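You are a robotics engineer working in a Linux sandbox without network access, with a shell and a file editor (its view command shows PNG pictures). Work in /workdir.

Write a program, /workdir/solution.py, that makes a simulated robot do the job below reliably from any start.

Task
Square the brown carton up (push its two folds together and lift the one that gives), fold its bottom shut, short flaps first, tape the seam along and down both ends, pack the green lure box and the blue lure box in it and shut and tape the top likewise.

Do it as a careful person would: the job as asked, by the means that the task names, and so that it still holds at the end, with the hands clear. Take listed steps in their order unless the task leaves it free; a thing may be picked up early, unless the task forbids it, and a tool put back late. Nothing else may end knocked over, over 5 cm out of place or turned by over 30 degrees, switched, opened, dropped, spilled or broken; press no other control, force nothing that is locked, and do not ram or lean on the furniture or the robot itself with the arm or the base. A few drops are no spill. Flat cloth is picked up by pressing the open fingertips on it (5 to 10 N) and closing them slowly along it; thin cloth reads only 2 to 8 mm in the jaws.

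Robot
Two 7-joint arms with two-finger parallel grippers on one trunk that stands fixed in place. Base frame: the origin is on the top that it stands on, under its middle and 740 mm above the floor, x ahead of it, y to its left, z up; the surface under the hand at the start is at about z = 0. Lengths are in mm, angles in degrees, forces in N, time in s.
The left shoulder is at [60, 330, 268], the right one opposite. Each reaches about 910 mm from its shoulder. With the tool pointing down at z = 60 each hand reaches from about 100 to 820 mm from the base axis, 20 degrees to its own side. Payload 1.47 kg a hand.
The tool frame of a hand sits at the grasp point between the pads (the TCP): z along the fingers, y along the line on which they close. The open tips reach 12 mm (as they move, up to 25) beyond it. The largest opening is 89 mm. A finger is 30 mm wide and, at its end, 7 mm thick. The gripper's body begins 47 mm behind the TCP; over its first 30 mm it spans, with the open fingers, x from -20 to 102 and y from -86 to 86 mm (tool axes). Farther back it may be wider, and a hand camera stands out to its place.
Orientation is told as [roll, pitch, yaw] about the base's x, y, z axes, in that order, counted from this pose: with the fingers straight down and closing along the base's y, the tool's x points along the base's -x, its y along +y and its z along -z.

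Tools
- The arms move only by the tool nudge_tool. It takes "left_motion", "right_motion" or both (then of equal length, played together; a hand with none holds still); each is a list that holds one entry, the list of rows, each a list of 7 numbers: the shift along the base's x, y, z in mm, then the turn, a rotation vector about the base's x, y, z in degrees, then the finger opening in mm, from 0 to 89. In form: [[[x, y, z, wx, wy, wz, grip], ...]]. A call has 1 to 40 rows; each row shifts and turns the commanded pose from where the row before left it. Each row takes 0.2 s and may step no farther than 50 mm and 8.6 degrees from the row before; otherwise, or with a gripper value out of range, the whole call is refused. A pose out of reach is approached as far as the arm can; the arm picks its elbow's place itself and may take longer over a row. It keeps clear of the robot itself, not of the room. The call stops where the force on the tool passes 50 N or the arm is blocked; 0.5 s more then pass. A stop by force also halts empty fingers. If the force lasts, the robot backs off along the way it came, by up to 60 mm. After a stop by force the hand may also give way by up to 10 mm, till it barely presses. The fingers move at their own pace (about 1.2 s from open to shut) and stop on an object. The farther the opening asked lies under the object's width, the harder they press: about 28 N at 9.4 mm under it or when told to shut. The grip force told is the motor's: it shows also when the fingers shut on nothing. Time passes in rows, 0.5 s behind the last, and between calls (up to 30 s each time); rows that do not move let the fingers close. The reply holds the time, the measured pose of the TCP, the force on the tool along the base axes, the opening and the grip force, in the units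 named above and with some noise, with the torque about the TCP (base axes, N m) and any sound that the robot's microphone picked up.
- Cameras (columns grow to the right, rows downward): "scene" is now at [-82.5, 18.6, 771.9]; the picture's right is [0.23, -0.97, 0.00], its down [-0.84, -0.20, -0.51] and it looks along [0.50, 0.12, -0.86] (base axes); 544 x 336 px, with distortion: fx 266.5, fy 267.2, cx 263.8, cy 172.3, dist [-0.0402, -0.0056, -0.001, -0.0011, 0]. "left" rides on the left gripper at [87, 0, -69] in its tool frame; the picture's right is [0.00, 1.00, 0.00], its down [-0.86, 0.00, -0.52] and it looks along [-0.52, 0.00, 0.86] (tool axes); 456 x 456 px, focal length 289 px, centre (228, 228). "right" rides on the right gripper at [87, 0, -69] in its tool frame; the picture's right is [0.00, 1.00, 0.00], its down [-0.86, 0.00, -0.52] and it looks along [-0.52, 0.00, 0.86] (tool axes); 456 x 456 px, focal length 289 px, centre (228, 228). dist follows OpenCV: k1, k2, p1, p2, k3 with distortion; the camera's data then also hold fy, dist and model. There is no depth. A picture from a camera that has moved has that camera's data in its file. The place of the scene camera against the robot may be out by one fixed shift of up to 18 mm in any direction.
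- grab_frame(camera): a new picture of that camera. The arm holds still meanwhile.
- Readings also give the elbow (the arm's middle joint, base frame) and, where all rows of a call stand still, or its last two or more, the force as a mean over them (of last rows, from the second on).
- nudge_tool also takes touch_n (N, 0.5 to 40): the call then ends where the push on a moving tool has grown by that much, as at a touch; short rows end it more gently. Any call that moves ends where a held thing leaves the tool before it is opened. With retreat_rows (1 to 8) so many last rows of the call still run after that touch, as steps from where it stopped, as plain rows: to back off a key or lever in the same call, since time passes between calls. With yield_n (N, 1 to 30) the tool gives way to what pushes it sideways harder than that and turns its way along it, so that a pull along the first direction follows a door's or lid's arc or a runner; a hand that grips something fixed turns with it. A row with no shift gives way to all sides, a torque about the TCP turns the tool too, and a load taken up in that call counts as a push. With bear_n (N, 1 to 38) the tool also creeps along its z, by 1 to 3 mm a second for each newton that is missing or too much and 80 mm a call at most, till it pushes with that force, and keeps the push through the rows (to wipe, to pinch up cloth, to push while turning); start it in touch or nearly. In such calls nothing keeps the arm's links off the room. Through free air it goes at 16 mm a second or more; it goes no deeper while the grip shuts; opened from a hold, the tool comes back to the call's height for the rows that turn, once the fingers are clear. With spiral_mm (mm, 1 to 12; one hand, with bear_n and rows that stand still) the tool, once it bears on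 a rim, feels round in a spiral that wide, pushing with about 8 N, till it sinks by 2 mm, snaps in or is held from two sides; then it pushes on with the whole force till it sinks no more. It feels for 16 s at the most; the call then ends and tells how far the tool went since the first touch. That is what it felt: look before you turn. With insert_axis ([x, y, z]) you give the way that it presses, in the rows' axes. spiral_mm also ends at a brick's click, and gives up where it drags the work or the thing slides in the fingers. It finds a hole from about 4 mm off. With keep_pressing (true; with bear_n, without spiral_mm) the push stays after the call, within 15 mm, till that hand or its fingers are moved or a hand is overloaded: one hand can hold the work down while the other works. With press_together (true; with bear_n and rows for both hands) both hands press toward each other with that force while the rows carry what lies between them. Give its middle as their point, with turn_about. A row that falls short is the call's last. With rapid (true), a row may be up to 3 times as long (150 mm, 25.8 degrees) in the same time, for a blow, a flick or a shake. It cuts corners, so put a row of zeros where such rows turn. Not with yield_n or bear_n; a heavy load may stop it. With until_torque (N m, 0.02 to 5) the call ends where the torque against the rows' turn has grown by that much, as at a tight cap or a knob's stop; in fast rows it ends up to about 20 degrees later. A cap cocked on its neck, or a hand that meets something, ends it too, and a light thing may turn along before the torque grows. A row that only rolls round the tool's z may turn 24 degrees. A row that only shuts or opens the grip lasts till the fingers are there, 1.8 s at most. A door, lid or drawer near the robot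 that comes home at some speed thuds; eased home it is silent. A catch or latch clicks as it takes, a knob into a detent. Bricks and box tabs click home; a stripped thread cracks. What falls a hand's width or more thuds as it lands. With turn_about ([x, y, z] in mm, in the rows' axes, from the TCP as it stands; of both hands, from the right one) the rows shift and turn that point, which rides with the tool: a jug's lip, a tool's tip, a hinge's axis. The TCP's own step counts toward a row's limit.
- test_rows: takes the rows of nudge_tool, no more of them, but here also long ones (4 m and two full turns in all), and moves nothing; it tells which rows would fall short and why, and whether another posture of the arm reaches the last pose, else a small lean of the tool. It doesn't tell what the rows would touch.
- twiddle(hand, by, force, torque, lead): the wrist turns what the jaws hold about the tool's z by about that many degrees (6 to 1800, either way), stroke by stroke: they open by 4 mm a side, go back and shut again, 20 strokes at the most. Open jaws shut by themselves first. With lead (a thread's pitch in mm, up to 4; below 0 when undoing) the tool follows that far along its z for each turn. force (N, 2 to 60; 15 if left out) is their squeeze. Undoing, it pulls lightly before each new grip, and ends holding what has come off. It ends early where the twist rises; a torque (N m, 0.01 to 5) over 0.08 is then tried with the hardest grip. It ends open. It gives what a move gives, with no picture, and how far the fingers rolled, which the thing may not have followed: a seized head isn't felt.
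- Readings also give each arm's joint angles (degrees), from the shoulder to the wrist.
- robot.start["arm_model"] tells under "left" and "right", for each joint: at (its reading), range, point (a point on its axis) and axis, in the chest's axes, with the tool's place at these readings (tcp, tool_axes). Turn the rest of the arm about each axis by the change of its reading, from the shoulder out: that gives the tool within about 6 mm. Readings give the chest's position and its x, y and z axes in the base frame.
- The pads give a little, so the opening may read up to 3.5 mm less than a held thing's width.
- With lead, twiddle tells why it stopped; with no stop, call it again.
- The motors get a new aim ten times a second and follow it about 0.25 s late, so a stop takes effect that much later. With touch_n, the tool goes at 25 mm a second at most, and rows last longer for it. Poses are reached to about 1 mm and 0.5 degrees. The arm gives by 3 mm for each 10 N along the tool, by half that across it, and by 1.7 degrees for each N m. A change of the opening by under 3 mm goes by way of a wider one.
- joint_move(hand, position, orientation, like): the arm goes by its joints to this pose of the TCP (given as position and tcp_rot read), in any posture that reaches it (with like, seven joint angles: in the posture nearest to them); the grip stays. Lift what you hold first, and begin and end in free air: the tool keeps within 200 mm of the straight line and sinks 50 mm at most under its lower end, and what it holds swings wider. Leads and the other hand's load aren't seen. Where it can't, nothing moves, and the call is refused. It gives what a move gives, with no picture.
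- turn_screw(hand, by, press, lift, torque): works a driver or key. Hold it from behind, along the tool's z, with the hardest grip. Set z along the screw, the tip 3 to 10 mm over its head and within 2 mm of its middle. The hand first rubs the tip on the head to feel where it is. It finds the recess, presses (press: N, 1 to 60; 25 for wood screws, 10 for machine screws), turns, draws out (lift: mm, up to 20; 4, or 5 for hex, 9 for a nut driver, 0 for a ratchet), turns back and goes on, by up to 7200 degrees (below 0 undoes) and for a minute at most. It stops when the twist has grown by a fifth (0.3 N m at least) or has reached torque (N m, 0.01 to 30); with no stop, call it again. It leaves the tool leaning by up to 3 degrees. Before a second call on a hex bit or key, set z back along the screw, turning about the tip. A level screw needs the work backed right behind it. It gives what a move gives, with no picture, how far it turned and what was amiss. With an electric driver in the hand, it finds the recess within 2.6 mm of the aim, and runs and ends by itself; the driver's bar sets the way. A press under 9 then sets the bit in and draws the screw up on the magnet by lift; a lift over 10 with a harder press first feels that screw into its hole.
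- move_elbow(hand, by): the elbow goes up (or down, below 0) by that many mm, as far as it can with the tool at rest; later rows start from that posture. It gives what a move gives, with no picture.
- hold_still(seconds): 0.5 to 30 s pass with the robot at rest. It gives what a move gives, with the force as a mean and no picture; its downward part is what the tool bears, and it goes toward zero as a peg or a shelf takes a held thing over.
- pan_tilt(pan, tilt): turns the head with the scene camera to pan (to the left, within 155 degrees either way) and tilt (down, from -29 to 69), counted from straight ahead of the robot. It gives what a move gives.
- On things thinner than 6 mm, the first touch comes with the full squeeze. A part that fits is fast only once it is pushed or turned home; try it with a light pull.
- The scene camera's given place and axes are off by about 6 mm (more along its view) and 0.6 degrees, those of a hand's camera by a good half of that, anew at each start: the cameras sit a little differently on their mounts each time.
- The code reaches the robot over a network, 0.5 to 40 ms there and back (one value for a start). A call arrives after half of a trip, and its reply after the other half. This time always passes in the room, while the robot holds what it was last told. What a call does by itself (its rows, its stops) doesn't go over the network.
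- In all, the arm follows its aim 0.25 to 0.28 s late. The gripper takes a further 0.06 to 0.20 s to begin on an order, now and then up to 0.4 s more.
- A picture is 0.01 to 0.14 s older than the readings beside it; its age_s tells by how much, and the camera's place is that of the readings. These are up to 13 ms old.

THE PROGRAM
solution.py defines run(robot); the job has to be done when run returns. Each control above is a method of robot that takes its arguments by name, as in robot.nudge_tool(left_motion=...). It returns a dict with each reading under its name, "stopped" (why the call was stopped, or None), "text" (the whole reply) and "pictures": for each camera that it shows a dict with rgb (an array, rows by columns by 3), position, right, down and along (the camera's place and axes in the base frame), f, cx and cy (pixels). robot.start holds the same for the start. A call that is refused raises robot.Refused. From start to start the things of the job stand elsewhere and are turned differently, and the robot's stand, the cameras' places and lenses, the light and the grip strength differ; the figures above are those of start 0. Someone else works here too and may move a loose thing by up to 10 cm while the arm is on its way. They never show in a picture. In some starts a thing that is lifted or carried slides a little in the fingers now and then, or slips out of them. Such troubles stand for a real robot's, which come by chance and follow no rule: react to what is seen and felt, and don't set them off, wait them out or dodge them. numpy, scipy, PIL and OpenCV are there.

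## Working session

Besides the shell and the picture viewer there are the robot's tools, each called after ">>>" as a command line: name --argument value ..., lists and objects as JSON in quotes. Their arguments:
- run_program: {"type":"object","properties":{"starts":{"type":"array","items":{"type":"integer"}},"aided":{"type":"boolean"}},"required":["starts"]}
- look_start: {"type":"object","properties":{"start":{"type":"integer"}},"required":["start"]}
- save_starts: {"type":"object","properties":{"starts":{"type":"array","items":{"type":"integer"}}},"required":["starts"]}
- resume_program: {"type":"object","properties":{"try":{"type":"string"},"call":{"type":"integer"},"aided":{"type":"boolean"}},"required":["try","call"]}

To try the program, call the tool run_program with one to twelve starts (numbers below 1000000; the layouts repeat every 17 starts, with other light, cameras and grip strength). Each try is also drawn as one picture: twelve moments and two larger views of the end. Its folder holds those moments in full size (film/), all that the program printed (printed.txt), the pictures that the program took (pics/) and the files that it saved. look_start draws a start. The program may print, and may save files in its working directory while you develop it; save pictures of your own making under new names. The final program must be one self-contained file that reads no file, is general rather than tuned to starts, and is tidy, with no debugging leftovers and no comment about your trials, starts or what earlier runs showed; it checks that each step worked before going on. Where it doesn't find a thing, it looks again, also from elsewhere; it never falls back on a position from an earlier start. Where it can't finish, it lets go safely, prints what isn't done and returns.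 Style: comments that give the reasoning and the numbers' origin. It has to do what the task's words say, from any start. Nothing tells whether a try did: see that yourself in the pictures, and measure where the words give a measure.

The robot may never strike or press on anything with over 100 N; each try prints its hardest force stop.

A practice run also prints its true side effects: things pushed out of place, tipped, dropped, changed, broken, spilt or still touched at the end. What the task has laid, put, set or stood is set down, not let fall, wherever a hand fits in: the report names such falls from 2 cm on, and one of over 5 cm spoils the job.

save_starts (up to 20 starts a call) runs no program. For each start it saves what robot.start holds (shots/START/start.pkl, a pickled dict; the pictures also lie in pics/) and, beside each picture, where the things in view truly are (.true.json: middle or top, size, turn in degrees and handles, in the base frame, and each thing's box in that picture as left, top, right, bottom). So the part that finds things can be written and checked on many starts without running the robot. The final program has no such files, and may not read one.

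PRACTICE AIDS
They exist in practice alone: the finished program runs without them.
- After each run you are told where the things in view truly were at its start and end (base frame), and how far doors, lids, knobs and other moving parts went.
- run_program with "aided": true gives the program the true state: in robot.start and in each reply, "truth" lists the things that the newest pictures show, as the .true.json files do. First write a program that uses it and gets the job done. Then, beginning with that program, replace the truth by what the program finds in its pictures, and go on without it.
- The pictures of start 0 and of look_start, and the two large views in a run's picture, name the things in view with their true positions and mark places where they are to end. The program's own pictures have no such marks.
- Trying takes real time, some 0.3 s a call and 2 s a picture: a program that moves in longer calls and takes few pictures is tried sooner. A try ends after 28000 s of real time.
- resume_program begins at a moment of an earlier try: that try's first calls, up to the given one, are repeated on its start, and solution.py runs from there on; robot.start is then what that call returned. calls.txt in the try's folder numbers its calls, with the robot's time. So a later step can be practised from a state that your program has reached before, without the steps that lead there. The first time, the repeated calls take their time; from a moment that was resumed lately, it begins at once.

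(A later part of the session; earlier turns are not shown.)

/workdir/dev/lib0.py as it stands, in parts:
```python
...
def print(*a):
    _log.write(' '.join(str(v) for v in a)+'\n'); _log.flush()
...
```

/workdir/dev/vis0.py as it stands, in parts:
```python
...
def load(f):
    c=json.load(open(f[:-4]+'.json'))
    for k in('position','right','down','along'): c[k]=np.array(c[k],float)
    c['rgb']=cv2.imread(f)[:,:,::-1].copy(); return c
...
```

```bash
cd /workdir; sed -n 1,400p src/d_job.py
```

```text
# ---------------------------------------------------------------------------------------------
# The job
# ---------------------------------------------------------------------------------------------

GUN_STATION = vec(270, -510, 0), heading(13)     # where the gun is easy to pick up

# The bench that the carton and the hands round it need; the second block is under the left camera
# while that hand leans back from the rising wall.
WORK_AREA = [block_between((70, -330, 0), (470, 20, 60)), block_between((190, 20, 0), (470, 135, 60)),
             block_between((285, 135, 0), (355, 270, 60))]

ATTEMPTS = 5
HOLD_FORCE = 25.       # holds the carton against the roller's push on an end wall
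ROLLER_FORCE = 7.5     # tape takes from 4 N on
GUN_LIFT = vec(20, 10, 170)      # steeply, for the roller points at a basket
TAIL = 41.             # how far the roller runs down each end
ROLLER_OUT = END + ROLLER_RADIUS
# The gun's way back over the carton, as stations: along the seam, above the top, rise of the handle.
TO_LEFT_END = [(-100, 60, 45), (END, 45, 60), (ROLLER_OUT + 20, 10, 82), (ROLLER_OUT + 10, -TAIL, 92)]
# Balls round the fingertips and knuckles of jaws that are 80 open.
OPEN_JAWS = np.array([[x, side * y, z, radius] for side in (1, -1)
                      for x, y, z, radius in ((-9, 44, 5, 6), (9, 44, 5, 6), (0, 50, -25, 16), (0, 62, -60, 22))])


class Job:
    def __init__(self, robot):
        self.rig = Rig(robot)
        self.eyes = Eyes(self.rig)
        self.gun_home = None        # where the gun was found
        self.gun_in_hand = None     # its origin and axes in the right tool's frame
        self.put_back = None        # how to be rid of what a hand is carrying
        self.over_carton = set()    # the lure boxes that have been lifted to be packed

    def let_go(self):
        """Put down what is being carried, and bring the hands up and away from whatever they touch."""
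        rig = self.rig
        put_back, self.put_back = self.put_back, None
        if put_back:
            try:
                put_back()
            except Trouble:
                self.put_back = put_back if any(map(rig.holds, HANDS)) else None
                if self.put_back:
                    raise
        for hand in HANDS:
            rig.load[hand] = NO_LOAD
            if rig.holds(hand):
                rig.set_grip(**{hand: min(rig.width(hand) + 7, 89)})
        for hand in sorted(HANDS, key=lambda hand: -rig.pose[hand][0][2]):
            rise = 280 - rig.pose[hand][0][2]
            if rise > 0:
                with contextlib.suppress(Trouble):      # as high as it goes will do
                    rig.go(hand, backed_off(rig.pose[hand], 15), shifted(backed_off(rig.pose[hand], 15), Z * rise), step=25)
        rig.rest(*sorted(HANDS, key=lambda hand: SIDE[hand] * rig.pose[hand][0][1], reverse=True))

    def recover(self):
        for _ in range(3):
            try:
                return self.let_go()
            except (Trouble, self.rig.robot.Refused) as trouble:
                print(f'Could not get the hands clear: {trouble}.')

    def tare(self, hand):
        """What a hand reads in free air, with whatever it holds."""
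        self.rig.go(hand, self.rig.pose[hand], settle=3)
        return self.rig.force(hand)

    def survey(self):
        rig = self.rig
        rig.call('pan_tilt', pan=0, tilt=62)
        rig.rest(*HANDS)
        self.gun_home = self.eyes.gun()
        for name in LURES:
            self.eyes.lure(name)
        self.eyes.lying()

    def slide(self, hand, poses):
        """Draw something flat over the bench under the two open fingertips."""
        rig = self.rig
        rig.travel(hand, [shifted(poses[0], Z * 110)] + poses)
        rig.go(hand, shifted(poses[0], Z * 10), grip=89)
        if not rig.go(hand, shifted(poses[0], -Z * 14), step=3, touch_n=3):
            raise Trouble('the fingers met nothing to slide')
        rig.go(hand, *[(level(tcp, rig.pose[hand][0][2]), axes) for tcp, axes in poses[1:]], step=15, bear_n=8)
        rig.pose[hand] = rig.measured(hand)
        rig.shift(hand, Z * 120)
        rig.rest(hand)

    # ----- the lure boxes -----

    @staticmethod
    def on_lure(middle, camera, lean):
        """The pose that holds a lure box across its width, with the pads 18 mm down its sides.

        A hand that must lean away from something also holds the box farther toward that end."""
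        return middle - camera * 2.2 * lean + Z * (20 + .1 * lean), upright(camera, -lean)

    def lure_way(self, place, camera, end, lean, height):
        grasp = self.on_lure(place, camera, lean)
        away = level(grasp[0] - self.rig.arm[LEFT].base)        # it rises slantwise, off the left shoulder
        away *= max(215 / np.linalg.norm(away) - 1, 0) / 190
        return [shifted(grasp, (Z + away) * 120), grasp, shifted(grasp, (Z + away) * height), shifted(end, Z * height), end]

    def plan_lure(self, name, goals, height, leans):
        """How best to take a lure box to one of some goals (middle, camera direction).

        Tells the merit, the hand, the camera's direction on taking it, the lean and the last pose."""
        rig = self.rig
        middle, along = self.eyes.lure(name)
        others = [block for other, block in rig.things.items() if other != name]
        best = None
        for lean, hand, camera in itertools.product(leans, HANDS, (along, -along)):
            for goal in goals:
                way = self.lure_way(middle, camera, self.on_lure(*goal, lean), lean, height)
                jaws = way[1][0] + OPEN_JAWS[:, :3] @ way[1][1].T
                margin = min(rig.margin(hand, way[:2], [rig.things['carton']]), 30,
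                             *(3 * (block_distance(jaws, block) - OPEN_JAWS[:, 3]).min() for block in others))
                if best is not None and margin - .3 * lean < best[0]:
                    break
                merit = min(rig.margin(hand, way), margin) - .3 * lean - .03 * np.linalg.norm(turn_between(way[0][1], way[-1][1]))
                if best is None or merit > best[0]:
                    best = merit, hand, camera, lean, way[-1]
            if best[0] > 22:
                break
        return best

    def carry_lure(self, name, plan, height, opening):
        rig = self.rig
        _, hand, camera, lean, end = plan
        rig.set_grip(**{hand: 80})
        rig.travel(hand, self.lure_way(rig.things[name][0], camera, end, lean, height))
        seen = self.eyes.lure_below(hand, rig.things[name])
        way = seen and self.lure_way(seen[0], seen[1] * np.sign(seen[1] @ camera), end, lean, height)
        if not way or not rig.reaches(hand, way):
            raise Trouble(f'the {name} lure box is not where it was')
        rig.go(hand, shifted(way[1], Z * 45))
        if rig.go(hand, way[1], step=5, touch_n=6):
            raise Trouble(f'the fingers landed on something beside the {name} lure box')
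        rig.set_grip(**{hand: 0})
        if abs(rig.width(hand) - LURE_BOX[1]) > 5:
            raise Trouble(f'the {name} lure box is not in the fingers')

        def put(above, pose, opening):
            rig.go(hand, above, step=30)
            rig.go(hand, shifted(pose, Z * 25), step=20)
            if not rig.go(hand, shifted(pose, -Z * 10), step=2.5, touch_n=3):
                raise Trouble('the lure box found no ground')
            if rig.pose[hand][0][2] > pose[0][2] + 15:
                raise Trouble('the lure box has landed on something')
            self.put_back, rig.load[hand] = None, NO_LOAD
            rig.set_grip(**{hand: opening})
            rig.shift(hand, Z * max(height, 110), step=25)

        def put_back():
            if rig.holds(hand):
                rig.go(hand, (level(rig.pose[hand][0], way[2][0][2]), rig.pose[hand][1]), step=30)
                put(way[2], way[1], 75)

        del rig.things[name]
        rig.load[hand] = np.array([[x, 0, 20, 30] for x in (-60, 0, 60)])
        self.put_back = put_back
        rig.go(hand, way[2], step=30)
        put(way[3], end, opening)
        return hand

    def parking_place(self, name, sweep):
        """The nearest place on the left where a lure box is in nobody's way."""
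        here = self.rig.things[name]
        others = [block for other, block in self.rig.things.items() if other != name]
        others.append(block_between((-100, 270, 0), (120, 395, 200)))      # the left arm's foot
        places = [lure_block(vec(x, y, 0), heading(yaw))
                  for x in range(70, 311, 15) for y in range(60, 361, 15) for yaw in (0, 30, 60, 90, 120, 150)]
        # Within 215 of the left arm's foot a box is hard to take up again.
        places.sort(key=lambda place: np.linalg.norm(place[0] - here[0]) + 60 * (1 - abs(place[1][:, 0] @ here[1][:, 0]))
                    + 6 * max(215 - np.linalg.norm(level(place[0] - self.rig.arm[LEFT].base)), 0))
        for place in places:
            if (rim(place)[:, 1].max() < 385 and all(gap_between(place, block) > 14 for block in (*WORK_AREA, *sweep))
                    and all(gap_between(place, block) > 28 for block in others + ROOM[5:])):
                return place[0], place[1][:, 0]
        raise Trouble(f'there is no room to set the {name} lure box aside')

    def drag_lure(self, name, goal, direction):
        """Where the open jaws have no room beside a lure box, the fingertips draw it away by its top."""
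        rig = self.rig
        middle, axes, _ = rig.things[name]
        turn = wrap(yaw_of(direction) - yaw_of(axes[:, 0]), 180)
        options = [(hand, lean, [on_tips(level(middle + (goal - middle) * t, LURE_BOX[2]),
                                         upright(rot(Z, turn * t) @ axes[:, 1] * sign, lean), 89) for t in np.linspace(0, 1, 6)])
                   for hand in HANDS for sign in (1, -1) for lean in (5, 20, 35, -20, -35)]
        hand, _, poses = max(options, key=lambda option: min(rig.margin(
            option[0], [shifted(option[2][0], Z * 110)] + option[2], [rig.things['carton']]), 20) - abs(option[1]) / 10)
        self.slide(hand, poses)

    def set_aside(self, name, sweep):
        goal, along = self.parking_place(name, sweep)
        plan = self.plan_lure(name, [(goal, along), (goal, -along)], 42, (0, 14, 26))
        if plan[0] > -5:
            self.rig.rest(self.carry_lure(name, plan, 42, 75))
        else:
            self.drag_lure(name, goal, along)

    def make_room(self, sweep=()):
        """Set aside the lure boxes that lie where the carton is worked on, or on the blocks that it will sweep."""
        rig = self.rig
        for _ in range(4):
            for name in LURES:
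                self.eyes.lure(name)
            in_the_way = [name for name in LURES if min(gap_between(rig.things[name], block) for block in (*WORK_AREA, *sweep)) < 0]
            if not in_the_way:
                return
            self.set_aside(max(in_the_way, key=lambda name: rig.things[name][0][1]), sweep)
        raise Trouble('the lure boxes stay in the way')

    # ----- squaring the carton up -----

    def drag_way(self, fold, across, count):
        """Places (left fold, direction) that the flat carton passes on its way to be squared.

        It turns about the fingers, and keeps back where a corner would swing into the leaflet."""
        turn = wrap(90 - yaw_of(across))
        start, end = fold - across * DRAG_AT, SQUARING_FOLD - Y * DRAG_AT
        way = []
        for t in np.linspace(0, 1, count + 1):
            direction = rot(Z, turn * t) @ across
            fold_now = start + (end - start) * t + direction * DRAG_AT
            beyond = rim(flat_block(fold_now, direction))[:, 0].max() - SQUARING_FOLD[0] - HALF_OPEN
            way.append((fold_now - X * max(beyond, 0) * (t > 0), direction))
        return way

    def place_flat(self):
        """Slide the flat carton to where both hands can work on its folds."""
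        rig = self.rig
        for _ in range(5):
            self.make_room([flat_block(*place) for place in self.drag_way(*self.eyes.lying()[:2], 10)])
            fold, across, _ = self.eyes.lying()
            if np.linalg.norm(fold - SQUARING_FOLD) < 15 and abs(wrap(90 - yaw_of(across))) < 4:
                return fold, across
            way = self.drag_way(fold, across, 10)
            options = [[on_tips(place - direction * DRAG_AT + Z * 13, upright(direction * sign), 89) for place, direction in way]
                       for sign in (-1, 1)]
            self.slide(LEFT, max(options, key=lambda poses: rig.margin(LEFT, [shifted(poses[0], Z * 110)] + poses)))
        raise Trouble('the flat carton does not slide into place')

    def aim_camera(self):
        """The head camera's place is only known to 20 mm. The left hand's camera looks at the flat carton
        from two opposite sides, so that its own small error cancels, and the head's is set by that."""
        fold, across = self.place_flat()
        views = [self.eyes.from_above(LEFT, level(fold - across * FLAT / 2, 380), side, NOT_CARTON) for side in (X, -X)]
        self.rig.rest(LEFT)
        self.eyes.calibrate(views)

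    def square_up(self):
        """The left fingers stop the left fold; the right ones push the other, which gives, and lift it."""
        rig = self.rig
        if self.eyes.lying(opened=True)[2] > 30:
            return
        fold, across = self.place_flat()

        def edge_at(point, axes):
            return point - axes @ vec(-15, 0, tip_length(0)), axes

        def lifted(angle):
            """The right fold swings about the crease 150 away; the fingers stay pressed into it by the bite."""
            bite = np.interp(angle, (2, 6, 14, 30, 80, 110), (19, 19, 9, 5, 5, 0))
            radius = np.interp(angle, (80, 120), (SHORT, SHORT - 15))
            return across * (bite - radius * cos(angle) - CARD * sin(angle)) + Z * radius * sin(angle)

        def swing(*angles):
            rig.go(RIGHT, *[shifted(touch, across * 19 + lifted(angle) - lifted(2)) for angle in np.hstack(angles)])

        stop = edge_at(fold + Z * 2, upright(across, 2))
        leant = [edge_at(fold + Z * (1 + 30 * sin(lean)), upright(across, lean)) for lean in range(6, 27, 4)]
        pusher = edge_at(fold - across * FLAT + Z, upright(-across, -3))
        rig.set_grip(left=0, right=0)
        before = {LEFT: shifted(stop, across * 12), RIGHT: shifted(pusher, -across * 12)}
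        rig.travel(LEFT, [shifted(before[LEFT], Z * 130), stop] + leant)
        rig.travel(RIGHT, [shifted(before[RIGHT], Z * 130), pusher] + [
            shifted(pusher, lifted(angle) - lifted(0)) for angle in (30, 60, 98)], mind_other=False)
        rig.move({hand: [shifted(before[hand], Z * 8), before[hand]] for hand in HANDS}, step=25)
        rig.go(LEFT, stop, step=5)
        if not rig.shift(RIGHT, across * 30, step=3, touch_n=8):
            raise Trouble('the fingers did not meet the folds')
        touch = rig.pose[RIGHT]
        rig.shift(RIGHT, across * 19, step=3)
        swing(np.linspace(3, 8, 7), np.linspace(10.5, 55, 17))
        rig.go(LEFT, *leant)       # the left wall is coming up where the hand was
        swing(np.linspace(58, 98, 15))
        rig.wait(30)               # creases that are held past square spring back less
        swing(np.linspace(95, 30, 23))
        rig.move({RIGHT: [shifted(rig.pose[RIGHT], (Z - across) * 30), shifted(rig.pose[RIGHT], Z * 170 - across * 50)],
                  LEFT: [shifted(rig.pose[LEFT], (Z + across) * 30), (fold + across * 60 + Z * 200, upright(across))]})
        rig.rest(RIGHT, LEFT)
        if self.eyes.lying(opened=True)[2] < 30:
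            raise Trouble('the carton did not open')

    def stand_up(self):
        """Take the opened carton by a bottom flap and stand it bottom up."""
        rig = self.rig
        if self.eyes.stands():
            return
        self.make_room()
        fold, across, opened = self.eyes.lying(opened=True)
        ahead = np.cross(across, Z)
        crease = fold + (across + Z) * CARD / 2
        # The hand comes down at 59 degrees onto the flap's end, so that it is still above the carton
        # after a quarter turn. Its body cannot lean with the wall by more than 32 degrees.
        square = attitude(ahead * cos(59) - Z * sin(59), Z)
        square_at = crease - ahead * (HALF_OPEN - 2) + Z * 100
        pinch = swung((square_at, square), crease, rot(ahead, 90 - opened))[0], rot(ahead, min(90 - opened, 32)) @ square
        righted = [swung((square_at, square), crease, rot(ahead, lean)) for lean in np.linspace(min(90 - opened, 32), 0, 6)]
        middle, aim = crease - across * (LONG + CARD) / 2 + Z * (SHORT + CARD) / 2, vec(250, WORK_PLACE[1], 0)
        turned = []
        for t in np.linspace(0, 1, 13):
            place = level(middle + (aim - middle) * t, np.interp(t, (0, .5, 1), (115, 200, 200)))
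            turn = rot(Z, wrap(90 - yaw_of(across)) * t) @ rot(across, 90 * t)
            turned.append((place + turn @ (square_at - middle), turn @ square))
        # Hanging from one flap, the carton droops by 6 degrees.
        hanging = swung(turned[-1], turned[-1][0] - Z * 80, rot(X, -5.8))
        hanging = level(hanging[0], 2 * HALF_OPEN + 22), hanging[1]
        above = shifted(backed_off(pinch, 55), vec(5, 10, 40))
        rig.set_grip(left=65)
        rig.travel(LEFT, [above, pinch] + righted + turned + [hanging])
        rig.go(LEFT, backed_off(pinch, 40))
        rig.go(LEFT, pinch, step=15)
        rig.set_grip(left=0)
        if not 2 < rig.width(LEFT) < 7:
            raise Trouble('the flap is not in the fingers')

        def set_down():
            if rig.holds(LEFT) and not rig.shift(LEFT, -Z * 220, step=4, touch_n=2):
                raise Trouble('the carton found no ground')

        rig.load[LEFT], self.put_back = np.array([[0, 0, 0, 20]]), set_down
        rig.go(LEFT, *righted, *turned, hanging)
        set_down()
        rig.load[LEFT], self.put_back = NO_LOAD, None
        rig.set_grip(left=50)
        rig.shift(LEFT, vec(20, 0, 100))
        rig.things['carton'] = Carton(aim, Y, HALF_OPEN).block(2 * HALF_OPEN)
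        rig.rest(LEFT)
        if not self.eyes.stands():
            raise Trouble('the carton does not stand')

    def set_square(self):
        """The carton still stands as a rhomboid: shear it past square by its end flaps till it stays."""
        beyond = 40.        # creases that are held for 20 s spring back by about so much
        for _ in range(4):
            carton = self.eyes.standing(HALF_OPEN, OPEN, skews=SKEWS)
            if abs(carton.skew) < 3.5 and carton.in_place():
                return
            self.make_room()
            self.shear(carton, 0 if abs(carton.skew) < 3.5 else -np.sign(carton.skew) * beyond)
            beyond += 2
        raise Trouble('the carton does not stay square')

    def shear(self, carton, skew):
        """Pinch both end flaps, shear the carton so far, and leave it square at the work place."""
        rig = self.rig

        def pinch(hand, middle, across, skew):
            along = rot(Z, 90 + skew) @ across
            return level(middle + along * SIDE[hand] * (LONG + CARD) / 2, 2 * HALF_OPEN - 13), upright(across)

        def way(hand, one, other):
            (a, b), (c, d), (e, f) = zip(one, other)
            return [pinch(hand, a + (b - a) * t, unit(c + (d - c) * t), e + (f - e) * t) for t in np.linspace(0, 1, 19)]

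        found, beyond, square = (carton.middle, carton.across, carton.skew), (vec(230, WORK_PLACE[1], 0), X, skew), (WORK_PLACE, X, 0)
        rig.set_grip(left=70, right=70)
        for hand in HANDS:
            rig.travel(hand, [shifted(pinch(hand, *found), Z * 80)] + [pinch(hand, *state) for state in (found, beyond, square)], mind_other=False)
        rig.move({hand: [shifted(pinch(hand, *found), Z * 35)] for hand in HANDS})
        if rig.move({hand: [pinch(hand, *found)] for hand in HANDS}, step=5, touch_n=5):
            raise Trouble('the fingers landed on a flap')
        rig.set_grip(left=0, right=0)
        if not all(2 < rig.width(hand) < 7 for hand in HANDS):
            raise Trouble('the flaps are not in the fingers')
        if skew:
            rig.move({hand: way(hand, found, beyond) for hand in HANDS})
            rig.wait(20)
        rig.move({hand: way(hand, beyond if skew else found, square) for hand in HANDS})
        rig.set_grip(left=50, right=50)
        rig.move({hand: [shifted(rig.pose[hand], Z * 80)] for hand in HANDS})
        rig.things['carton'] = Carton(WORK_PLACE, Y, HALF_OPEN).block(2 * HALF_OPEN)
        rig.rest(RIGHT, LEFT)

    # ----- the flaps -----

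    def fold_pair(self, carton, outward, lean, opening, radius, angle, back):
        """Fold two facing flaps at once, so that the pushes cancel and the light carton stays put."""
        rig = self.rig

        def at(hand, angle):
            return carton.on_flap(outward[hand], upright(outward[hand], lean), angle, radius, opening)

        rig.set_grip(left=opening, right=opening)
        for hand in (RIGHT, LEFT):
            rig.travel(hand, [shifted(at(hand, 0), outward[hand] * 20 + Z * 70), at(hand, 0), at(hand, angle)])
        rig.move({hand: [shifted(at(hand, 0), outward[hand] * 15)]
```

```bash
cd /workdir; sed -n 401,750p src/d_job.py
```

```text
                  + [at(hand, a) for a in np.arange(0, angle + 1, 6)] for hand in HANDS})
        rig.wait(3)
        if min(np.linalg.norm(rig.force(hand)) for hand in HANDS) < 2:
            raise Trouble('a hand has missed its flap')
        rig.move({hand: [at(hand, a) for a in np.linspace(angle, back, 8)]
                  + [shifted(at(hand, back), outward[hand] * 30 + Z * 100)] for hand in HANDS})
        rig.rest(RIGHT, LEFT)

    def fold_short_flaps(self):
        """Creases give back 65 degrees, and the long flaps jam on short ones that stand up by over 5."""
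        for _ in range(3):
            carton = self.eyes.standing(HALF_OPEN, (45, 0, 0), play=40)
            if carton.short_fold > 20:
                return
            self.fold_pair(carton, {LEFT: carton.along, RIGHT: -carton.along}, 12, 0, 60, 150, 65)
        raise Trouble('the short flaps stay up')

    def fold_long_flaps(self):
        carton = self.eyes.standing(HALF_OPEN, SHORT_IN)
        self.fold_pair(carton, {LEFT: -carton.ahead, RIGHT: carton.ahead}, 14, 60, 52, 78, 35)

    def fold_top(self):
        """The goods leave no room to fold the short flaps past flat, so they spring up again unless
        the left hand holds them down until the far long flap lies over them."""
        rig = self.rig
        carton = self.eyes.standing(HALF_SHUT, OPEN)
        along, ahead = carton.along, carton.ahead

        def holder(angle):      # its left finger folds the left flap; at the end its right one is on the other
            tips = carton.at(-10, (LONG + CARD) / 2 - 64 * sin(angle) - 44.5 + 2 * cos(angle),
                             carton.waist + SHORT_CREASE + 64 * cos(angle) + 2 * sin(angle))
            return on_tips(tips, upright(ahead, -20), 89)

        def short(angle):
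            return carton.on_flap(-along, upright(-along, 30), angle, 62, aside=35)

        def far(angle):
            return carton.on_flap(ahead, upright(ahead, 28), angle, 64, aside=-70)

        def near(angle):
            return carton.on_flap(-ahead, upright(-ahead, 14), angle, 52, 60, aside=-70)

        rig.set_grip(left=89, right=0)
        rig.travel(LEFT, [shifted(holder(0), along * 15 + Z * 80), holder(0), holder(97)])
        rig.travel(RIGHT, [shifted(short(0), Z * 80 - along * 20), short(0), short(97)])
        rig.move({LEFT: [shifted(holder(0), along * 15)] + [holder(a) for a in np.linspace(0, 45, 9)],
                  RIGHT: [shifted(short(0), -along * 15)] + [short(a) for a in np.linspace(0, 45, 9)]})
        rig.go(RIGHT, *[short(a) for a in np.linspace(50, 93, 9)])
        rig.go(LEFT, *[holder(a) for a in np.linspace(50, 93, 9)])
        rig.go(RIGHT, shifted(short(93), Z * 25 - along * 10), shifted(short(93), Z * 140 - along * 70), step=25)
        rig.press(LEFT, -Z, HOLD_FORCE, 3, 30)
        rig.travel(RIGHT, [shifted(far(0), ahead * 20 + Z * 70), far(0), far(50)], mind_other=False)
        rig.go(RIGHT, shifted(far(0), ahead * 15), *[far(a) for a in np.linspace(0, 54, 10)])
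        rig.go(LEFT, shifted(rig.pose[LEFT], Z * 20 - ahead * 7), shifted(rig.pose[LEFT], Z * 110 - ahead * 35 + along * 40), step=15)
        rig.go(RIGHT, *[far(a) for a in np.linspace(60, 88, 6)])
        rig.press(RIGHT, -Z, HOLD_FORCE, 3, 20)
        rig.set_grip(left=60)
        rig.travel(LEFT, [shifted(near(0), Z * 70 - ahead * 25), near(0), near(78)], mind_other=False)
        rig.go(LEFT, shifted(near(0), -ahead * 20), *[near(a) for a in np.linspace(0, 78, 14)])
        rig.wait(3)
        if np.linalg.norm(rig.force(LEFT)) < 2:
            raise Trouble('a hand has missed its flap')
        rig.move({hand: [flap(a) for a in np.linspace(78, 35, 8)] + [shifted(flap(35), outward * 20 + Z * 100)]
                  for hand, flap, outward in ((LEFT, near, -ahead), (RIGHT, far, ahead))})
        rig.rest(RIGHT, LEFT)

    # ----- taping -----

    def reach_gun(self, way_for, opening):
        """Hover at the first of the poses that way_for gives for the gun's place, and look again from there."""
        rig = self.rig
        place = self.eyes.gun()
        rig.set_grip(right=opening)
        rig.travel(RIGHT, way_for(*place))
        seen = self.eyes.gun(search=False)
        if np.linalg.norm(seen[0] - place[0]) > 25 or seen[1] @ place[1] < cos(12):
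            raise Trouble('the tape gun is not where it was')
        return seen

    def slide_gun(self, goal):
        """Draw the gun over the bench by its knob, which the fingers can pinch from any side."""
        rig = self.rig

        def way_for(origin, forward, turn):
            start, end = (on_tips(at + gun_axes(to) @ ROLL_AT + Z * ROLL_TOP, upright(rot(Z, turn) @ to), 40)
                          for at, to in ((origin, forward), goal))
            return [shifted(start, Z * 70), start, end, shifted(end, Z * 50)]

        place = self.eyes.gun()
        turn = max(range(-150, 181, 30), key=lambda turn: min(rig.margin(RIGHT, way_for(*place, turn)), 30) - abs(turn) / 30)
        _, start, end, _ = way_for(*self.reach_gun(lambda *place: way_for(*place, turn), 50), turn)
        rig.go(RIGHT, shifted(start, Z * 14))
        if not rig.go(RIGHT, shifted(start, -Z * 8), step=2, touch_n=3):
            raise Trouble('the fingers did not meet the tape gun')
        rig.shift(RIGHT, Z * 1.5)       # the tips reach farther as they shut
        rig.set_grip(right=0)
        if abs(rig.width(RIGHT) - 2 * KNOB_RADIUS) > 5:
            raise Trouble('the knob of the tape gun is not in the fingers')
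        rig.go(RIGHT, (level(end[0], rig.pose[RIGHT][0][2]), end[1]), step=10)
        rig.set_grip(right=50)
        rig.shift(RIGHT, Z * 70)
        rig.rest(RIGHT)

    def take_gun(self):
        rig = self.rig

        def way_for(origin, forward):
            grasp = origin + gun_axes(forward) @ GUN_GRASP, upright(forward, -GUN_SLANT)
            return [shifted(backed_off(grasp, 45), Z * 45), backed_off(grasp, 45), grasp, shifted(grasp, GUN_LIFT)]

        origin, forward = self.eyes.gun()
        if rig.margin(RIGHT, way_for(origin, forward)) < 12 or origin[0] > 300:
            self.slide_gun(GUN_STATION)
        place = self.reach_gun(way_for, 60)
        _, before, grasp, lifted = way_for(*place)
        rig.go(RIGHT, before)
        if rig.go(RIGHT, grasp, step=5, touch_n=6):
            raise Trouble('the fingers landed on the tape gun')
        rig.set_grip(right=0)
        if abs(rig.width(RIGHT) - HANDLE_SIZE[1]) > 4:
            raise Trouble('the tape gun is not in the fingers')
        self.hold_gun(*self.eyes.held_gun(on_bench=True))
        del rig.things['gun']
        self.put_back = lambda: rig.holds(RIGHT) and self.return_gun(*place)
        rig.go(RIGHT, lifted, step=25, settle=4)

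    def hold_gun(self, slant, grasp):
        origin, axes = self.gun_in_hand = gun_in_hand(slant, grasp)
        self.rig.load[RIGHT] = np.array([[*(origin + axes @ vec(*at)), radius] for *at, radius in GUN_BALLS])

    def check_gun(self):
        """The gun may have turned or slid in the fingers, and tape only takes if the roller lies flat."""
        slant, grasp = self.eyes.held_gun()
        self.hold_gun(slant, grasp)
        if abs(slant - GUN_SLANT) > 8 or np.linalg.norm(grasp - GUN_GRASP) > 12:
            raise Trouble('the tape gun has slid in the fingers')

    def return_gun(self, place, forward):
        rig = self.rig
        with contextlib.suppress(Trouble):
            self.hold_gun(*self.eyes.held_gun())
        origin, axes = self.gun_in_hand
        tool = gun_axes(forward) @ axes.T
        end = place - tool @ origin, tool
        rig.travel(RIGHT, [shifted(end, GUN_LIFT), shifted(end, Z * 20), end, backed_off(end, 45)])
        rig.go(RIGHT, shifted(end, Z * 20), step=30)
        if not rig.shift(RIGHT, -Z * 45, step=3, touch_n=5):
            raise Trouble('the tape gun found no ground')
        self.put_back, rig.load[RIGHT] = None, NO_LOAD
        rig.set_grip(right=55)
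        rig.go(RIGHT, backed_off(rig.pose[RIGHT], 40), shifted(backed_off(rig.pose[RIGHT], 45), Z * 50), step=25)
        rig.rest(RIGHT)

    def tidy_gun(self):
        for _ in range(3):
            origin, forward = self.eyes.gun()
            if np.linalg.norm(origin - self.gun_home[0]) < 25 and forward @ self.gun_home[1] > cos(15):
                return
            self.slide_gun(self.gun_home)
        raise Trouble('the tape gun is not back in its place')

    def gun_at(self, carton, along, height, rise):
        """The right hand's pose for the roller's middle over the seam's line and above the top. The gun
        moves to the right, and its handle has risen so far from that way."""
        forward, axle = carton.along * cos(rise) - Z * sin(rise), np.cross(carton.along, Z)
        origin, axes = self.gun_in_hand
        tool = np.column_stack([forward, np.cross(axle, forward), axle]) @ axes.T
        return carton.at(0, along, carton.top + height) - tool @ (origin + axes @ ROLLER_AT), tool

    def roll(self, by, count, push, stiffness, free):
        """Roll along in some stretches, and set the roller's push anew after each."""
        rig = self.rig
        rig.press(RIGHT, push, ROLLER_FORCE, stiffness, 30, free)
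        for _ in range(count):
            rig.shift(RIGHT, by / count, step=6, settle=2)
            rig.press(RIGHT, push, ROLLER_FORCE, stiffness, 12, free)

    def bring_gun(self, carton):
        """To the start of the tack, in a posture from which the whole strip can be laid as well."""
        stations = [(-70, 90, 45), (-10, 12, 45), (-190, 80, 45), *TO_LEFT_END, (ROLLER_OUT, 15, 80), (-END, 12, 45),
                    (-ROLLER_OUT, -TAIL, 40), (-ROLLER_OUT - 110, 110, 40)]
        self.rig.travel(RIGHT, [self.gun_at(carton, *station) for station in stations], mind_other=False)

    def tack(self, carton):
        """The left hand shuts the long flaps, and a short piece of tape takes over from it."""
        rig = self.rig

        def shutting(angle):
            """A fingertip on each long flap, 50 from its crease."""
            opening = min(SHORT - 100 * sin(angle), 89)
            return on_tips(carton.at(0, 80, carton.top + 50 * cos(angle)), upright(carton.along, 14), opening), opening

        rig.set_grip(left=89)
        rig.travel(LEFT, [shifted(shutting(0)[0], Z * 60), shutting(90)[0]])
        for angle in (30, 45, 57, 70, 85):
            pose, opening = shutting(angle)
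            rig.go(LEFT, pose, grip=opening, step=8)
        rig.press(LEFT, -Z, HOLD_FORCE, 3, 30)
        if abs(rig.measured(LEFT)[0][2] - shutting(90)[0][0][2]) > 7:
            raise Trouble('the long flaps do not lie flat')
        self.bring_gun(carton)
        self.check_gun()
        rig.go(RIGHT, self.gun_at(carton, -10, 22, 45), step=25)
        rig.sounds.clear()
        self.roll(-carton.along * 90, 2, -Z, 1.8, self.tare(RIGHT))
        rig.go(RIGHT, self.gun_at(carton, -110, 30, 45), self.gun_at(carton, -190, 80, 45), step=20)
        rig.shift(LEFT, Z * 60, step=20)
        if rig.sounds.count('rip') < 2:       # the roll gives one for about each 25 mm
            raise Trouble('the tape did not take')
        rig.things['carton'] = carton.block(carton.top)

    def strip(self, carton):
        """One strip up the left end, along the seam and down the right end."""
        rig = self.rig
        way, out = -carton.along, ROLLER_OUT

        def through(*stations, step):
            rig.go(RIGHT, *[self.gun_at(carton, *station) for station in stations], step=step)

        # The left hand bears on the near flap's crease, where the gun passes it.
        hold = on_tips(carton.at(-66, 20, carton.top), upright(-carton.ahead, 28), 89)
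        rig.set_grip(left=89)
        rig.travel(LEFT, [shifted(hold, Z * 60), hold])
        rig.go(LEFT, shifted(hold, Z * 3), step=15)
        rig.press(LEFT, -Z, HOLD_FORCE, 3, 30)
        self.check_gun()
        through(*TO_LEFT_END, step=30)
        free = self.tare(RIGHT)
        rig.sounds.clear()
        self.roll(Z * (TAIL - 12), 2, way, 1.2, free)
        # Round each corner the roller is lifted off, for it would jam on the step between wall and flaps.
        through((out + 4, -12, 92), (out + 4, 18, 80), (END - 17, 18, 55), step=12)
        began = 'rip' in rig.sounds
        self.roll(way * (2 * END - 30), 5, -Z, 1.9, free)
        through((13 - END, 18, 50), (-out - 4, 18, 40), (-out - 4, -13, 40), step=12)
        whole = began and 'snap' not in rig.sounds
        self.roll(-Z * (TAIL - 13), 2, -way, 1.7, free)
        # Drawn off the wall, the tape parts on the blade.
        through((-out - 30, -TAIL, 40), (-out - 80, 70 - TAIL, 40), (-out - 110, 110, 40), step=20)
        rig.go(LEFT, shifted(hold, Z * 30), shifted(hold, Z * 80), step=20)
        rig.rest(LEFT)
        if not whole:
            raise Trouble('the tape did not run from end to end')

    def tape(self, waist):
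        rig = self.rig
        tacked = self.eyes.taped(self.eyes.standing(waist, AJAR)).sum() >= 5
        self.take_gun()
        carton = self.eyes.standing(waist, SHUT if tacked else AJAR)
        if tacked:
            self.bring_gun(carton)
        else:
            self.tack(carton)
        self.strip(carton)
        self.put_back()
        self.eyes.gun()
        if not self.eyes.taped(self.eyes.standing(waist, SHUT)).all():
            raise Trouble('the seam is not taped all along')

    # ----- turning over and packing -----

    def turn_over(self):
        """Squeeze the end walls between the fingertips and roll the carton toward the robot."""
        rig = self.rig
        self.make_room()
        carton = self.eyes.standing(HALF_OPEN, SHUT)      # its outline is the same either way up
        if not self.eyes.taped(carton).any():
            return
        squeeze = {LEFT: 0., RIGHT: 0.}

        def at(hand, t, gap=0.):
            # The wrists stay above and ahead of the fingertips all the way, so the hands tilt over
            # from one edge of their tips to the other.
            yaw = rot(Z, wrap(90 - yaw_of(carton.along)) * t)
            inward, up = -SIDE[hand] * (yaw @ carton.along), yaw @ rot(carton.along, 20 - 180 * t) @ Z
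            tilt = np.interp(t, (0, .42, 1), (45, 0, -38))
            axes, edge = attitude(inward * cos(tilt) - up * sin(tilt), -up), 15 * np.sign(tilt)
            middle = carton.middle + (WORK_PLACE - carton.middle) * t + X * 50 * sin(180 * t)
            middle[2] = np.interp(t, (0, .15, .5, .8, 1), (HALF_OPEN, 155, 185, 140, HALF_SHUT + 10))
            touch = middle - inward * (END + gap - squeeze[hand]) + up * edge
            return touch - axes @ vec(-edge, 0, tip_length(60)), axes

        def keep_squeeze(t):
            for _ in range(10):
                missing = 14 - sum(SIDE[hand] * rig.force(hand)[1] for hand in HANDS) / 2
                if abs(missing) < 2.5:
                    return
                for hand in HANDS:
                    squeeze[hand] += np.clip(missing / 5, -2, 2)
                rig.move({hand: [at(hand, t)] for hand in HANDS}, settle=2)
            raise Trouble('the hands find no hold on the carton')

        rig.set_grip(left=60, right=60)
        for hand in HANDS:
            rig.travel(hand, [shifted(at(hand, 0, 40), Z * 80)] + [at(hand, t) for t in np.linspace(0, 1, 13)])
        rig.move({hand: [at(hand, 0, 25), at(hand, 0, 4)] for hand in HANDS}, step=20)
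        rig.move({hand: [at(hand, 0)] for hand in HANDS}, step=2, settle=2)
        keep_squeeze(0)
        for leg in np.linspace(0, 1, 31)[1:].reshape(6, 5):
            rig.move({hand: [at(hand, t) for t in leg] for hand in HANDS}, step=15, settle=2)
            keep_squeeze(leg[-1])
        free = sum(rig.force(hand)[2] for hand in HANDS)
        for _ in range(12):
            rig.move({hand: [shifted(rig.pose[hand], -Z * 2)] for hand in HANDS}, settle=3)
            if sum(rig.force(hand)[2] for hand in HANDS) > free + 3:
                break
        rig.move({hand: [shifted(rig.pose[hand], Y * SIDE[hand] * 20), shifted(rig.pose[hand], vec(0, SIDE[hand] * 40, 130))]
                  for hand in HANDS}, step=20)
        rig.things['carton'] = Carton(WORK_PLACE, Y, HALF_SHUT).block(HALF_SHUT + HALF_OPEN)
        rig.rest(RIGHT, LEFT)
        if self.eyes.taped(self.eyes.standing(HALF_SHUT, OPEN)).any():
            raise Trouble('the carton has not turned over')

    def pack(self, name):
        """The knuckles are as wide as the carton, and would lift it on their way out. So the hand goes
        in turned by 30 degrees, which leaves 4 mm on each side, and one box lies on the other."""
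        rig = self.rig
        for _ in range(3):
            carton = self.eyes.standing(HALF_SHUT, OPEN)
            middle, along = carton.at(0, 0, 2 * CARD + LURE_BOX[2] * (LURES.index(name) + .5)), rot(Z, 30) @ carton.along
            if name in self.over_carton and self.eyes.holds_lure(carton, name):
                break
            plan = self.plan_lure(name, [(middle - carton.along * 6 * sign, along * sign) for sign in (1, -1)], 190, (0,))
            if plan[0] < 5:
                self.set_aside(name, ())
                continue
            self.over_carton.add(name)
            hand = self.carry_lure(name, plan, 190, 56)
            seen = self.eyes.lure_below(hand, lure_block(middle, along))
            rig.rest(hand)
            if seen:
                break
        else:
            raise Trouble(f'the {name} lure box is not in the carton')
        rig.things[name] = lure_block(middle, along)

    def steps(self):
        return [('look over the bench', self.survey), ('slide the carton into place and set the head camera', self.aim_camera),
                ('square the carton up', self.square_up), ('stand it bottom up', self.stand_up),
                ('set it square', self.set_square), ('fold the short bottom flaps', self.fold_short_flaps),
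                ('fold the long bottom flaps', self.fold_long_flaps), ('tape the bottom', lambda: self.tape(HALF_OPEN)),
                ('turn the carton over', self.turn_over), ('pack the green lure box', lambda: self.pack('green')),
                ('pack the blue lure box', lambda: self.pack('blue')), ('fold the top', self.fold_top),
                ('tape the top', lambda: self.tape(HALF_SHUT)), ('put the tape gun back', self.tidy_gun)]
```

```bash
cd /workdir; sed -i "s/log(f\"#{_N\[0\]} {r\['time_s'\]:.0f}s pic\"/log(f\"#{_N[0]} {self.last['time_s']:.0f}s pic\"/" dev/harness.py; grep -n "time_s" dev/harness.py; python3 - <<'E'
import pickle
d=pickle.load(open('runs/064_start19/frame_004.pkl','rb'))
print(d.keys(), d['last'].keys(), {k:(v if k!='rgb' else v.shape) for k,v in d['pic'].items()})
E
cd dev; ./b 0 99 0; cat sm pr
```

```text
22:        log(f"#{_N[0]} {self.last['time_s']:.0f}s pic",k['camera'],_brief())
25:        log(f"#{_N[0]} {r['time_s']:.0f}s",control[:5],*[f"{h[0].upper()} {np.round(self.measured(h)[0]).astype(int)} F{self.force(h)} w{self.width(h)}"+(f" g{self.last[h+'_grip_force']:.0f}" if self.opening[h]==0 else '')+(f" q{self.posture(h).astype(int)}" if control=='joint_move' else '') for h in hs],
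dict_keys(['camera', 'pic', 'last', 'step', 'things', 'load', 'cal']) dict_keys(['stopped', 'time_s', 'left_position', 'left_tcp_rot', 'left_wrist_force', 'left_moment', 'left_width', 'left_grip_force', 'left_joint angles', 'left_elbow', 'right_position', 'right_tcp_rot', 'right_wrist_force', 'right_moment', 'right_width', 'right_grip_force', 'right_joint angles', 'right_elbow', 'chest position', 'chest axes', 'head pan, tilt', 'truth', 'arm_model', 'taken']) {'position': array([ 429.4, -480.1,  416. ]), 'right': array([-0.0146, -0.9998, -0.0168]), 'down': array([-0.8669,  0.0042,  0.4984]), 'along': array([-0.4982,  0.0218, -0.8668]), 'f': 288.8, 'cx': 228.0, 'cy': 228.0, 'age_s': 0.036, 'rgb': (456, 456, 3)}
ok
#!/bin/bash
# summary of a batch's troubles
cd /workdir/runs; b=${1:-$(ls | sort | tail -1 | cut -c1-3)}
for d in $(ls -d ${b}_* | sort -V); do echo -n "$d: "; awk '/^=====/{s=$2} /^#/{c=$1} /TROUBLE|Traceback/{t=substr($0,9,'${W:-70}'); if(t!=p) printf "\n    [%s %s] %s",s,c,t; else printf " (again)"; p=t} /thud|snap|crack/{ } END{print ""}' $d/log.txt; done
#!/bin/bash
# print latest run's printed.txt
d=$(ls -d /workdir/runs/* | sort | tail -${N:-1} | head -1); echo $d; cut -c1-${W:-230} $d/log.txt; tail -3 $d/printed.txt | cut -c1-200
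```

>>> run_program --starts '[17,19,22]' --aided true

```text
start 17: the program ran to its end; ended at 928 s after 536 calls; force stops 0; side effects: none; picture: runs/065_start17/film.png
truly, at the start (base frame, mm): green lure box middle [296.0, 145.0, 16.0], turned 12.0 degrees; brown carton inside top [203.0, -73.0, 79.0], turned -3.0 degrees; blue lure box middle [223.0, 287.0, 16.0], turned 149.0 degrees; red sock middle [437.0, 363.0, 22.0]; carton leaflet middle [585.0, -163.0, 133.0], turned -86.0 degrees; blue wiping cloth middle [624.0, 318.0, 21.0]; yellow wiping cloth middle [581.0, 176.0, 22.0]; washing basket middle [622.0, 264.0, 25.0], turned -90.0 degrees; teal t-shirt middle [626.0, -580.0, 39.0]; shirt basket middle [622.0, -576.0, 35.0], turned -90.0 degrees; brown carton back bottom flap middle [350.0, -125.0, 11.0], turned to 0.0 degrees (shut 90.0, open 0.0); brown carton back top flap middle [358.0, 38.0, 11.0], turned to 0.0 degrees (shut 90.0, open 0.0); brown carton back wall middle [354.0, -43.0, 11.0], turned to 178.0 degrees (shut 90.0, open 0.0); red sock middle [420.0, -670.0, 24.0]; red tape gun middle [189.0, -512.0, 29.0], turned 12.0 degrees; brown carton front top flap middle [209.0, 45.0, 2.0], turned to 0.0 degrees (shut 90.0, open 0.0)
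truly, at the end (base frame, mm): brown carton middle [393.0, 1.0, 45.0], turned -96.0 degrees; blue lure box middle [319.0, 7.0, 55.0], turned 114.0 degrees; red tape gun middle [192.0, -520.0, 29.0], turned 11.0 degrees; red sock middle [437.0, 363.0, 22.0]; red sock middle [420.0, -670.0, 24.0]; teal t-shirt middle [626.0, -580.0, 39.0]; brown carton left wall middle [328.0, 117.0, 45.0], turned to 87.8 degrees (shut 90.0, open 0.0); shirt basket middle [622.0, -576.0, 35.0], turned -90.0 degrees; brown carton left top flap middle [326.0, 79.0, 84.0], turned to 89.7 degrees (shut 90.0, open 0.0)
truly, parts that move: brown carton back bottom flap turns from 90 (shut) to 0 (open) degrees: 0 at the start, 0 to 90.3 on the way, 90 at the end; brown carton back top flap turns from 90 (shut) to 0 (open) degrees: 0 at the start, -0.3 to 90.3 on the way, 90 at the end; brown carton back wall turns from 90 (shut) to 0 (open) degrees: 178 at the start, 48.9 to 178 on the way, 92.2 at the end; brown carton front top flap turns from 90 (shut) to 0 (open) degrees: 0 at the start, -2.2 to 90.3 on the way, 90 at the end; brown carton front bottom flap turns from 90 (shut) to 0 (open) degrees: 0 at the start, 0 to 90.3 on the way, 90 at the end; brown carton left bottom flap turns from 90 (shut) to 0 (open) degrees: 0 at the start, -6.1 to 145.1 on the way, 89.7 at the end; brown carton left wall turns from 90 (shut) to 0 (open) degrees: 2 at the start, 2 to 131.1 on the way, 87.8 at the end; brown carton left top flap turns from 90 (shut) to 0 (open) degrees: 0 at the start, 0 to 95.9 on the way, 89.7 at the end
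Could not tape the bottom: the right hand finds nothing firm to press on.
Could not turn the carton over: the carton has not turned over.
Could not turn the carton over: the hands find no hold on the carton.
Could not turn the carton over: the hands find no hold on the carton.
The carton is packed and taped.

start 19: the program ran to its end; ended at 559 s after 328 calls; force stops 0; side effects: tape gun is still touched; picture: runs/065_start19/film.png
truly, at the start (base frame, mm): green lure box middle [273.0, 93.0, 16.0], turned -157.0 degrees; brown carton inside top [87.0, -77.0, 79.0], turned -90.0 degrees; blue lure box middle [276.0, 251.0, 16.0], turned -31.0 degrees; yellow wiping cloth middle [581.0, 176.0, 22.0]; red sock middle [437.0, 363.0, 22.0]; washing basket middle [622.0, 264.0, 25.0], turned -90.0 degrees; carton leaflet middle [620.0, -151.0, 133.0], turned -90.0 degrees; blue wiping cloth middle [623.0, 319.0, 21.0]; brown carton back top flap middle [206.0, -227.0, 11.0], turned to 0.0 degrees (shut 90.0, open 0.0); brown carton front top flap middle [206.0, -77.0, 2.0], turned to 0.0 degrees (shut 90.0, open 0.0); brown carton left top flap middle [202.0, -42.0, 8.0], turned to 0.0 degrees (shut 90.0, open 0.0); brown carton back wall middle [125.0, -227.0, 11.0], turned to 178.0 degrees (shut 90.0, open 0.0); brown carton left wall middle [125.0, -42.0, 8.0], turned to 2.0 degrees (shut 90.0, open 0.0)
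truly, at the end (base frame, mm): brown carton middle [220.0, -48.0, 119.0], turned -98.0 degrees; green lure box middle [159.0, 166.0, 16.0], turned -149.0 degrees; brown carton inside top [296.0, -58.0, 156.0], turned -98.0 degrees; blue lure box middle [265.0, 316.0, 16.0], turned 0.0 degrees; red tape gun middle [252.0, -365.0, 398.0], turned 83.0 degrees; red sock middle [437.0, 363.0, 22.0]; brown carton right bottom flap middle [286.0, -132.0, 158.0], turned to 89.9 degrees (shut 90.0, open 0.0); brown carton right wall middle [281.0, -170.0, 119.0], turned to 89.5 degrees (shut 90.0, open 0.0); brown carton left wall middle [311.0, 52.0, 119.0], turned to 89.5 degrees (shut 90.0, open 0.0); brown carton back bottom flap middle [334.0, -65.0, 162.0], turned to 89.8 degrees (shut 90.0, open 0.0); brown carton front bottom flap middle [258.0, -53.0, 162.0], turned to 90.2 degrees (shut 90.0, open 0.0)
truly, parts that move: brown carton back top flap turns from 90 (shut) to 0 (open) degrees: 0 at the start, 0 to 3.3 on the way, 0.7 at the end; brown carton front top flap turns from 90 (shut) to 0 (open) degrees: 0 at the start, -1.9 to 1.5 on the way, 1.5 at the end; brown carton left top flap turns from 90 (shut) to 0 (open) degrees: 0 at the start, 0 to 0.4 on the way, 0.3 at the end; brown carton back wall turns from 90 (shut) to 0 (open) degrees: 178 at the start, 49 to 178 on the way, 90.5 at the end; brown carton left wall turns from 90 (shut) to 0 (open) degrees: 2 at the start, 2 to 131 on the way, 89.5 at the end; brown carton right top flap turns from 90 (shut) to 0 (open) degrees: -0 at the start, -0 to -0 on the way, -0 at the end; brown carton left bottom flap turns from 90 (shut) to 0 (open) degrees: 0 at the start, -5.9 to 147.1 on the way, 89.9 at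 the end; brown carton front bottom flap turns from 90 (shut) to 0 (open) degrees: 0 at the start, 0 to 90.4 on the way, 90.2 at the end
Could not tape the bottom: the right hand finds nothing firm to press on.
Could not tape the bottom: it found no way there; nothing moved.
Could not get the hands clear: it found no way there; nothing moved.
Could not get the hands clear: it found no way there; nothing moved.
Could not get the hands clear: it found no way there; nothing moved.
Could not tape the bottom: the gun is not to be seen as it should be.
Could not get the hands clear: it found no way there; nothing moved.
Could not get the hands clear: it found no way there; nothing moved.
Could not get the hands clear: it found no way there; nothing moved.
Could not tape the bottom: the gun is not to be seen as it should be.
Could not get the hands clear: it found no way there; nothing moved.
Could not get the hands clear: it found no way there; nothing moved.
Could not get the hands clear: it found no way there; nothing moved.
Could not tape the bottom: the gun is not to be seen as it should be.
Could not get the hands clear: it found no way there; nothing moved.
Could not get the hands clear: it found no way there; nothing moved.
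Could not get the hands clear: it found no way there; nothing moved.
Not done: tape the bottom; turn the carton over; pack the green lure box; pack the blue lure box; fold the top; tape the top; put the tape gun back

start 22: the program ran to its end; ended at 749 s after 411 calls; force stops 0; side effects: none; picture: runs/065_start22/film.png
truly, at the start (base frame, mm): green lure box middle [280.0, 98.0, 16.0], turned 86.0 degrees; brown carton inside top [87.0, -77.0, 79.0], turned -90.0 degrees; blue lure box middle [240.0, 286.0, 16.0], turned -128.0 degrees; carton leaflet middle [620.0, -151.0, 133.0], turned -90.0 degrees; red sock middle [437.0, 363.0, 22.0]; yellow wiping cloth middle [581.0, 176.0, 22.0]; brown carton front top flap middle [206.0, -77.0, 2.0], turned to 0.0 degrees (shut 90.0, open 0.0); brown carton left top flap middle [202.0, -42.0, 8.0], turned to 0.0 degrees (shut 90.0, open 0.0); brown carton back top flap middle [206.0, -227.0, 11.0], turned to 0.0 degrees (shut 90.0, open 0.0); washing basket middle [622.0, 264.0, 25.0], turned -90.0 degrees; blue wiping cloth middle [624.0, 318.0, 21.0]; brown carton left wall middle [124.0, -42.0, 8.0], turned to 2.0 degrees (shut 90.0, open 0.0); brown carton back wall middle [124.0, -227.0, 11.0], turned to 178.0 degrees (shut 90.0, open 0.0); brown carton left bottom flap middle [47.0, -42.0, 8.0], turned to 0.0 degrees (shut 90.0, open 0.0)
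truly, at the end (base frame, mm): green lure box middle [304.0, -31.0, 23.0], turned -60.0 degrees; brown carton inside top [303.0, -33.0, 8.0], turned -89.0 degrees; blue lure box middle [305.0, -42.0, 55.0], turned -60.0 degrees; red tape gun middle [178.0, -490.0, 29.0], turned 10.0 degrees; red sock middle [437.0, 363.0, 22.0]; red sock middle [420.0, -670.0, 24.0]; teal t-shirt middle [626.0, -580.0, 39.0]; shirt basket middle [622.0, -576.0, 35.0], turned -90.0 degrees; brown carton right wall middle [304.0, -148.0, 45.0], turned to 87.4 degrees (shut 90.0, open 0.0)
truly, parts that move: brown carton front top flap turns from 90 (shut) to 0 (open) degrees: 0 at the start, -2.3 to 90.3 on the way, 90 at the end; brown carton left top flap turns from 90 (shut) to 0 (open) degrees: 0 at the start, 0 to 95.4 on the way, 89.7 at the end; brown carton back top flap turns from 90 (shut) to 0 (open) degrees: 0 at the start, -0.5 to 90.3 on the way, 90 at the end; brown carton left wall turns from 90 (shut) to 0 (open) degrees: 2 at the start, 2 to 130.6 on the way, 87.4 at the end; brown carton back wall turns from 90 (shut) to 0 (open) degrees: 178 at the start, 49.4 to 178 on the way, 92.6 at the end; brown carton left bottom flap turns from 90 (shut) to 0 (open) degrees: 0 at the start, -6 to 145.5 on the way, 89.7 at the end; brown carton right top flap turns from 90 (shut) to 0 (open) degrees: -0 at the start, -0 to 90 on the way, 89.7 at the end; brown carton front bottom flap turns from 90 (shut) to 0 (open) degrees: 0 at the start, 0 to 90.3 on the way, 90 at the end
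The carton is packed and taped.
```

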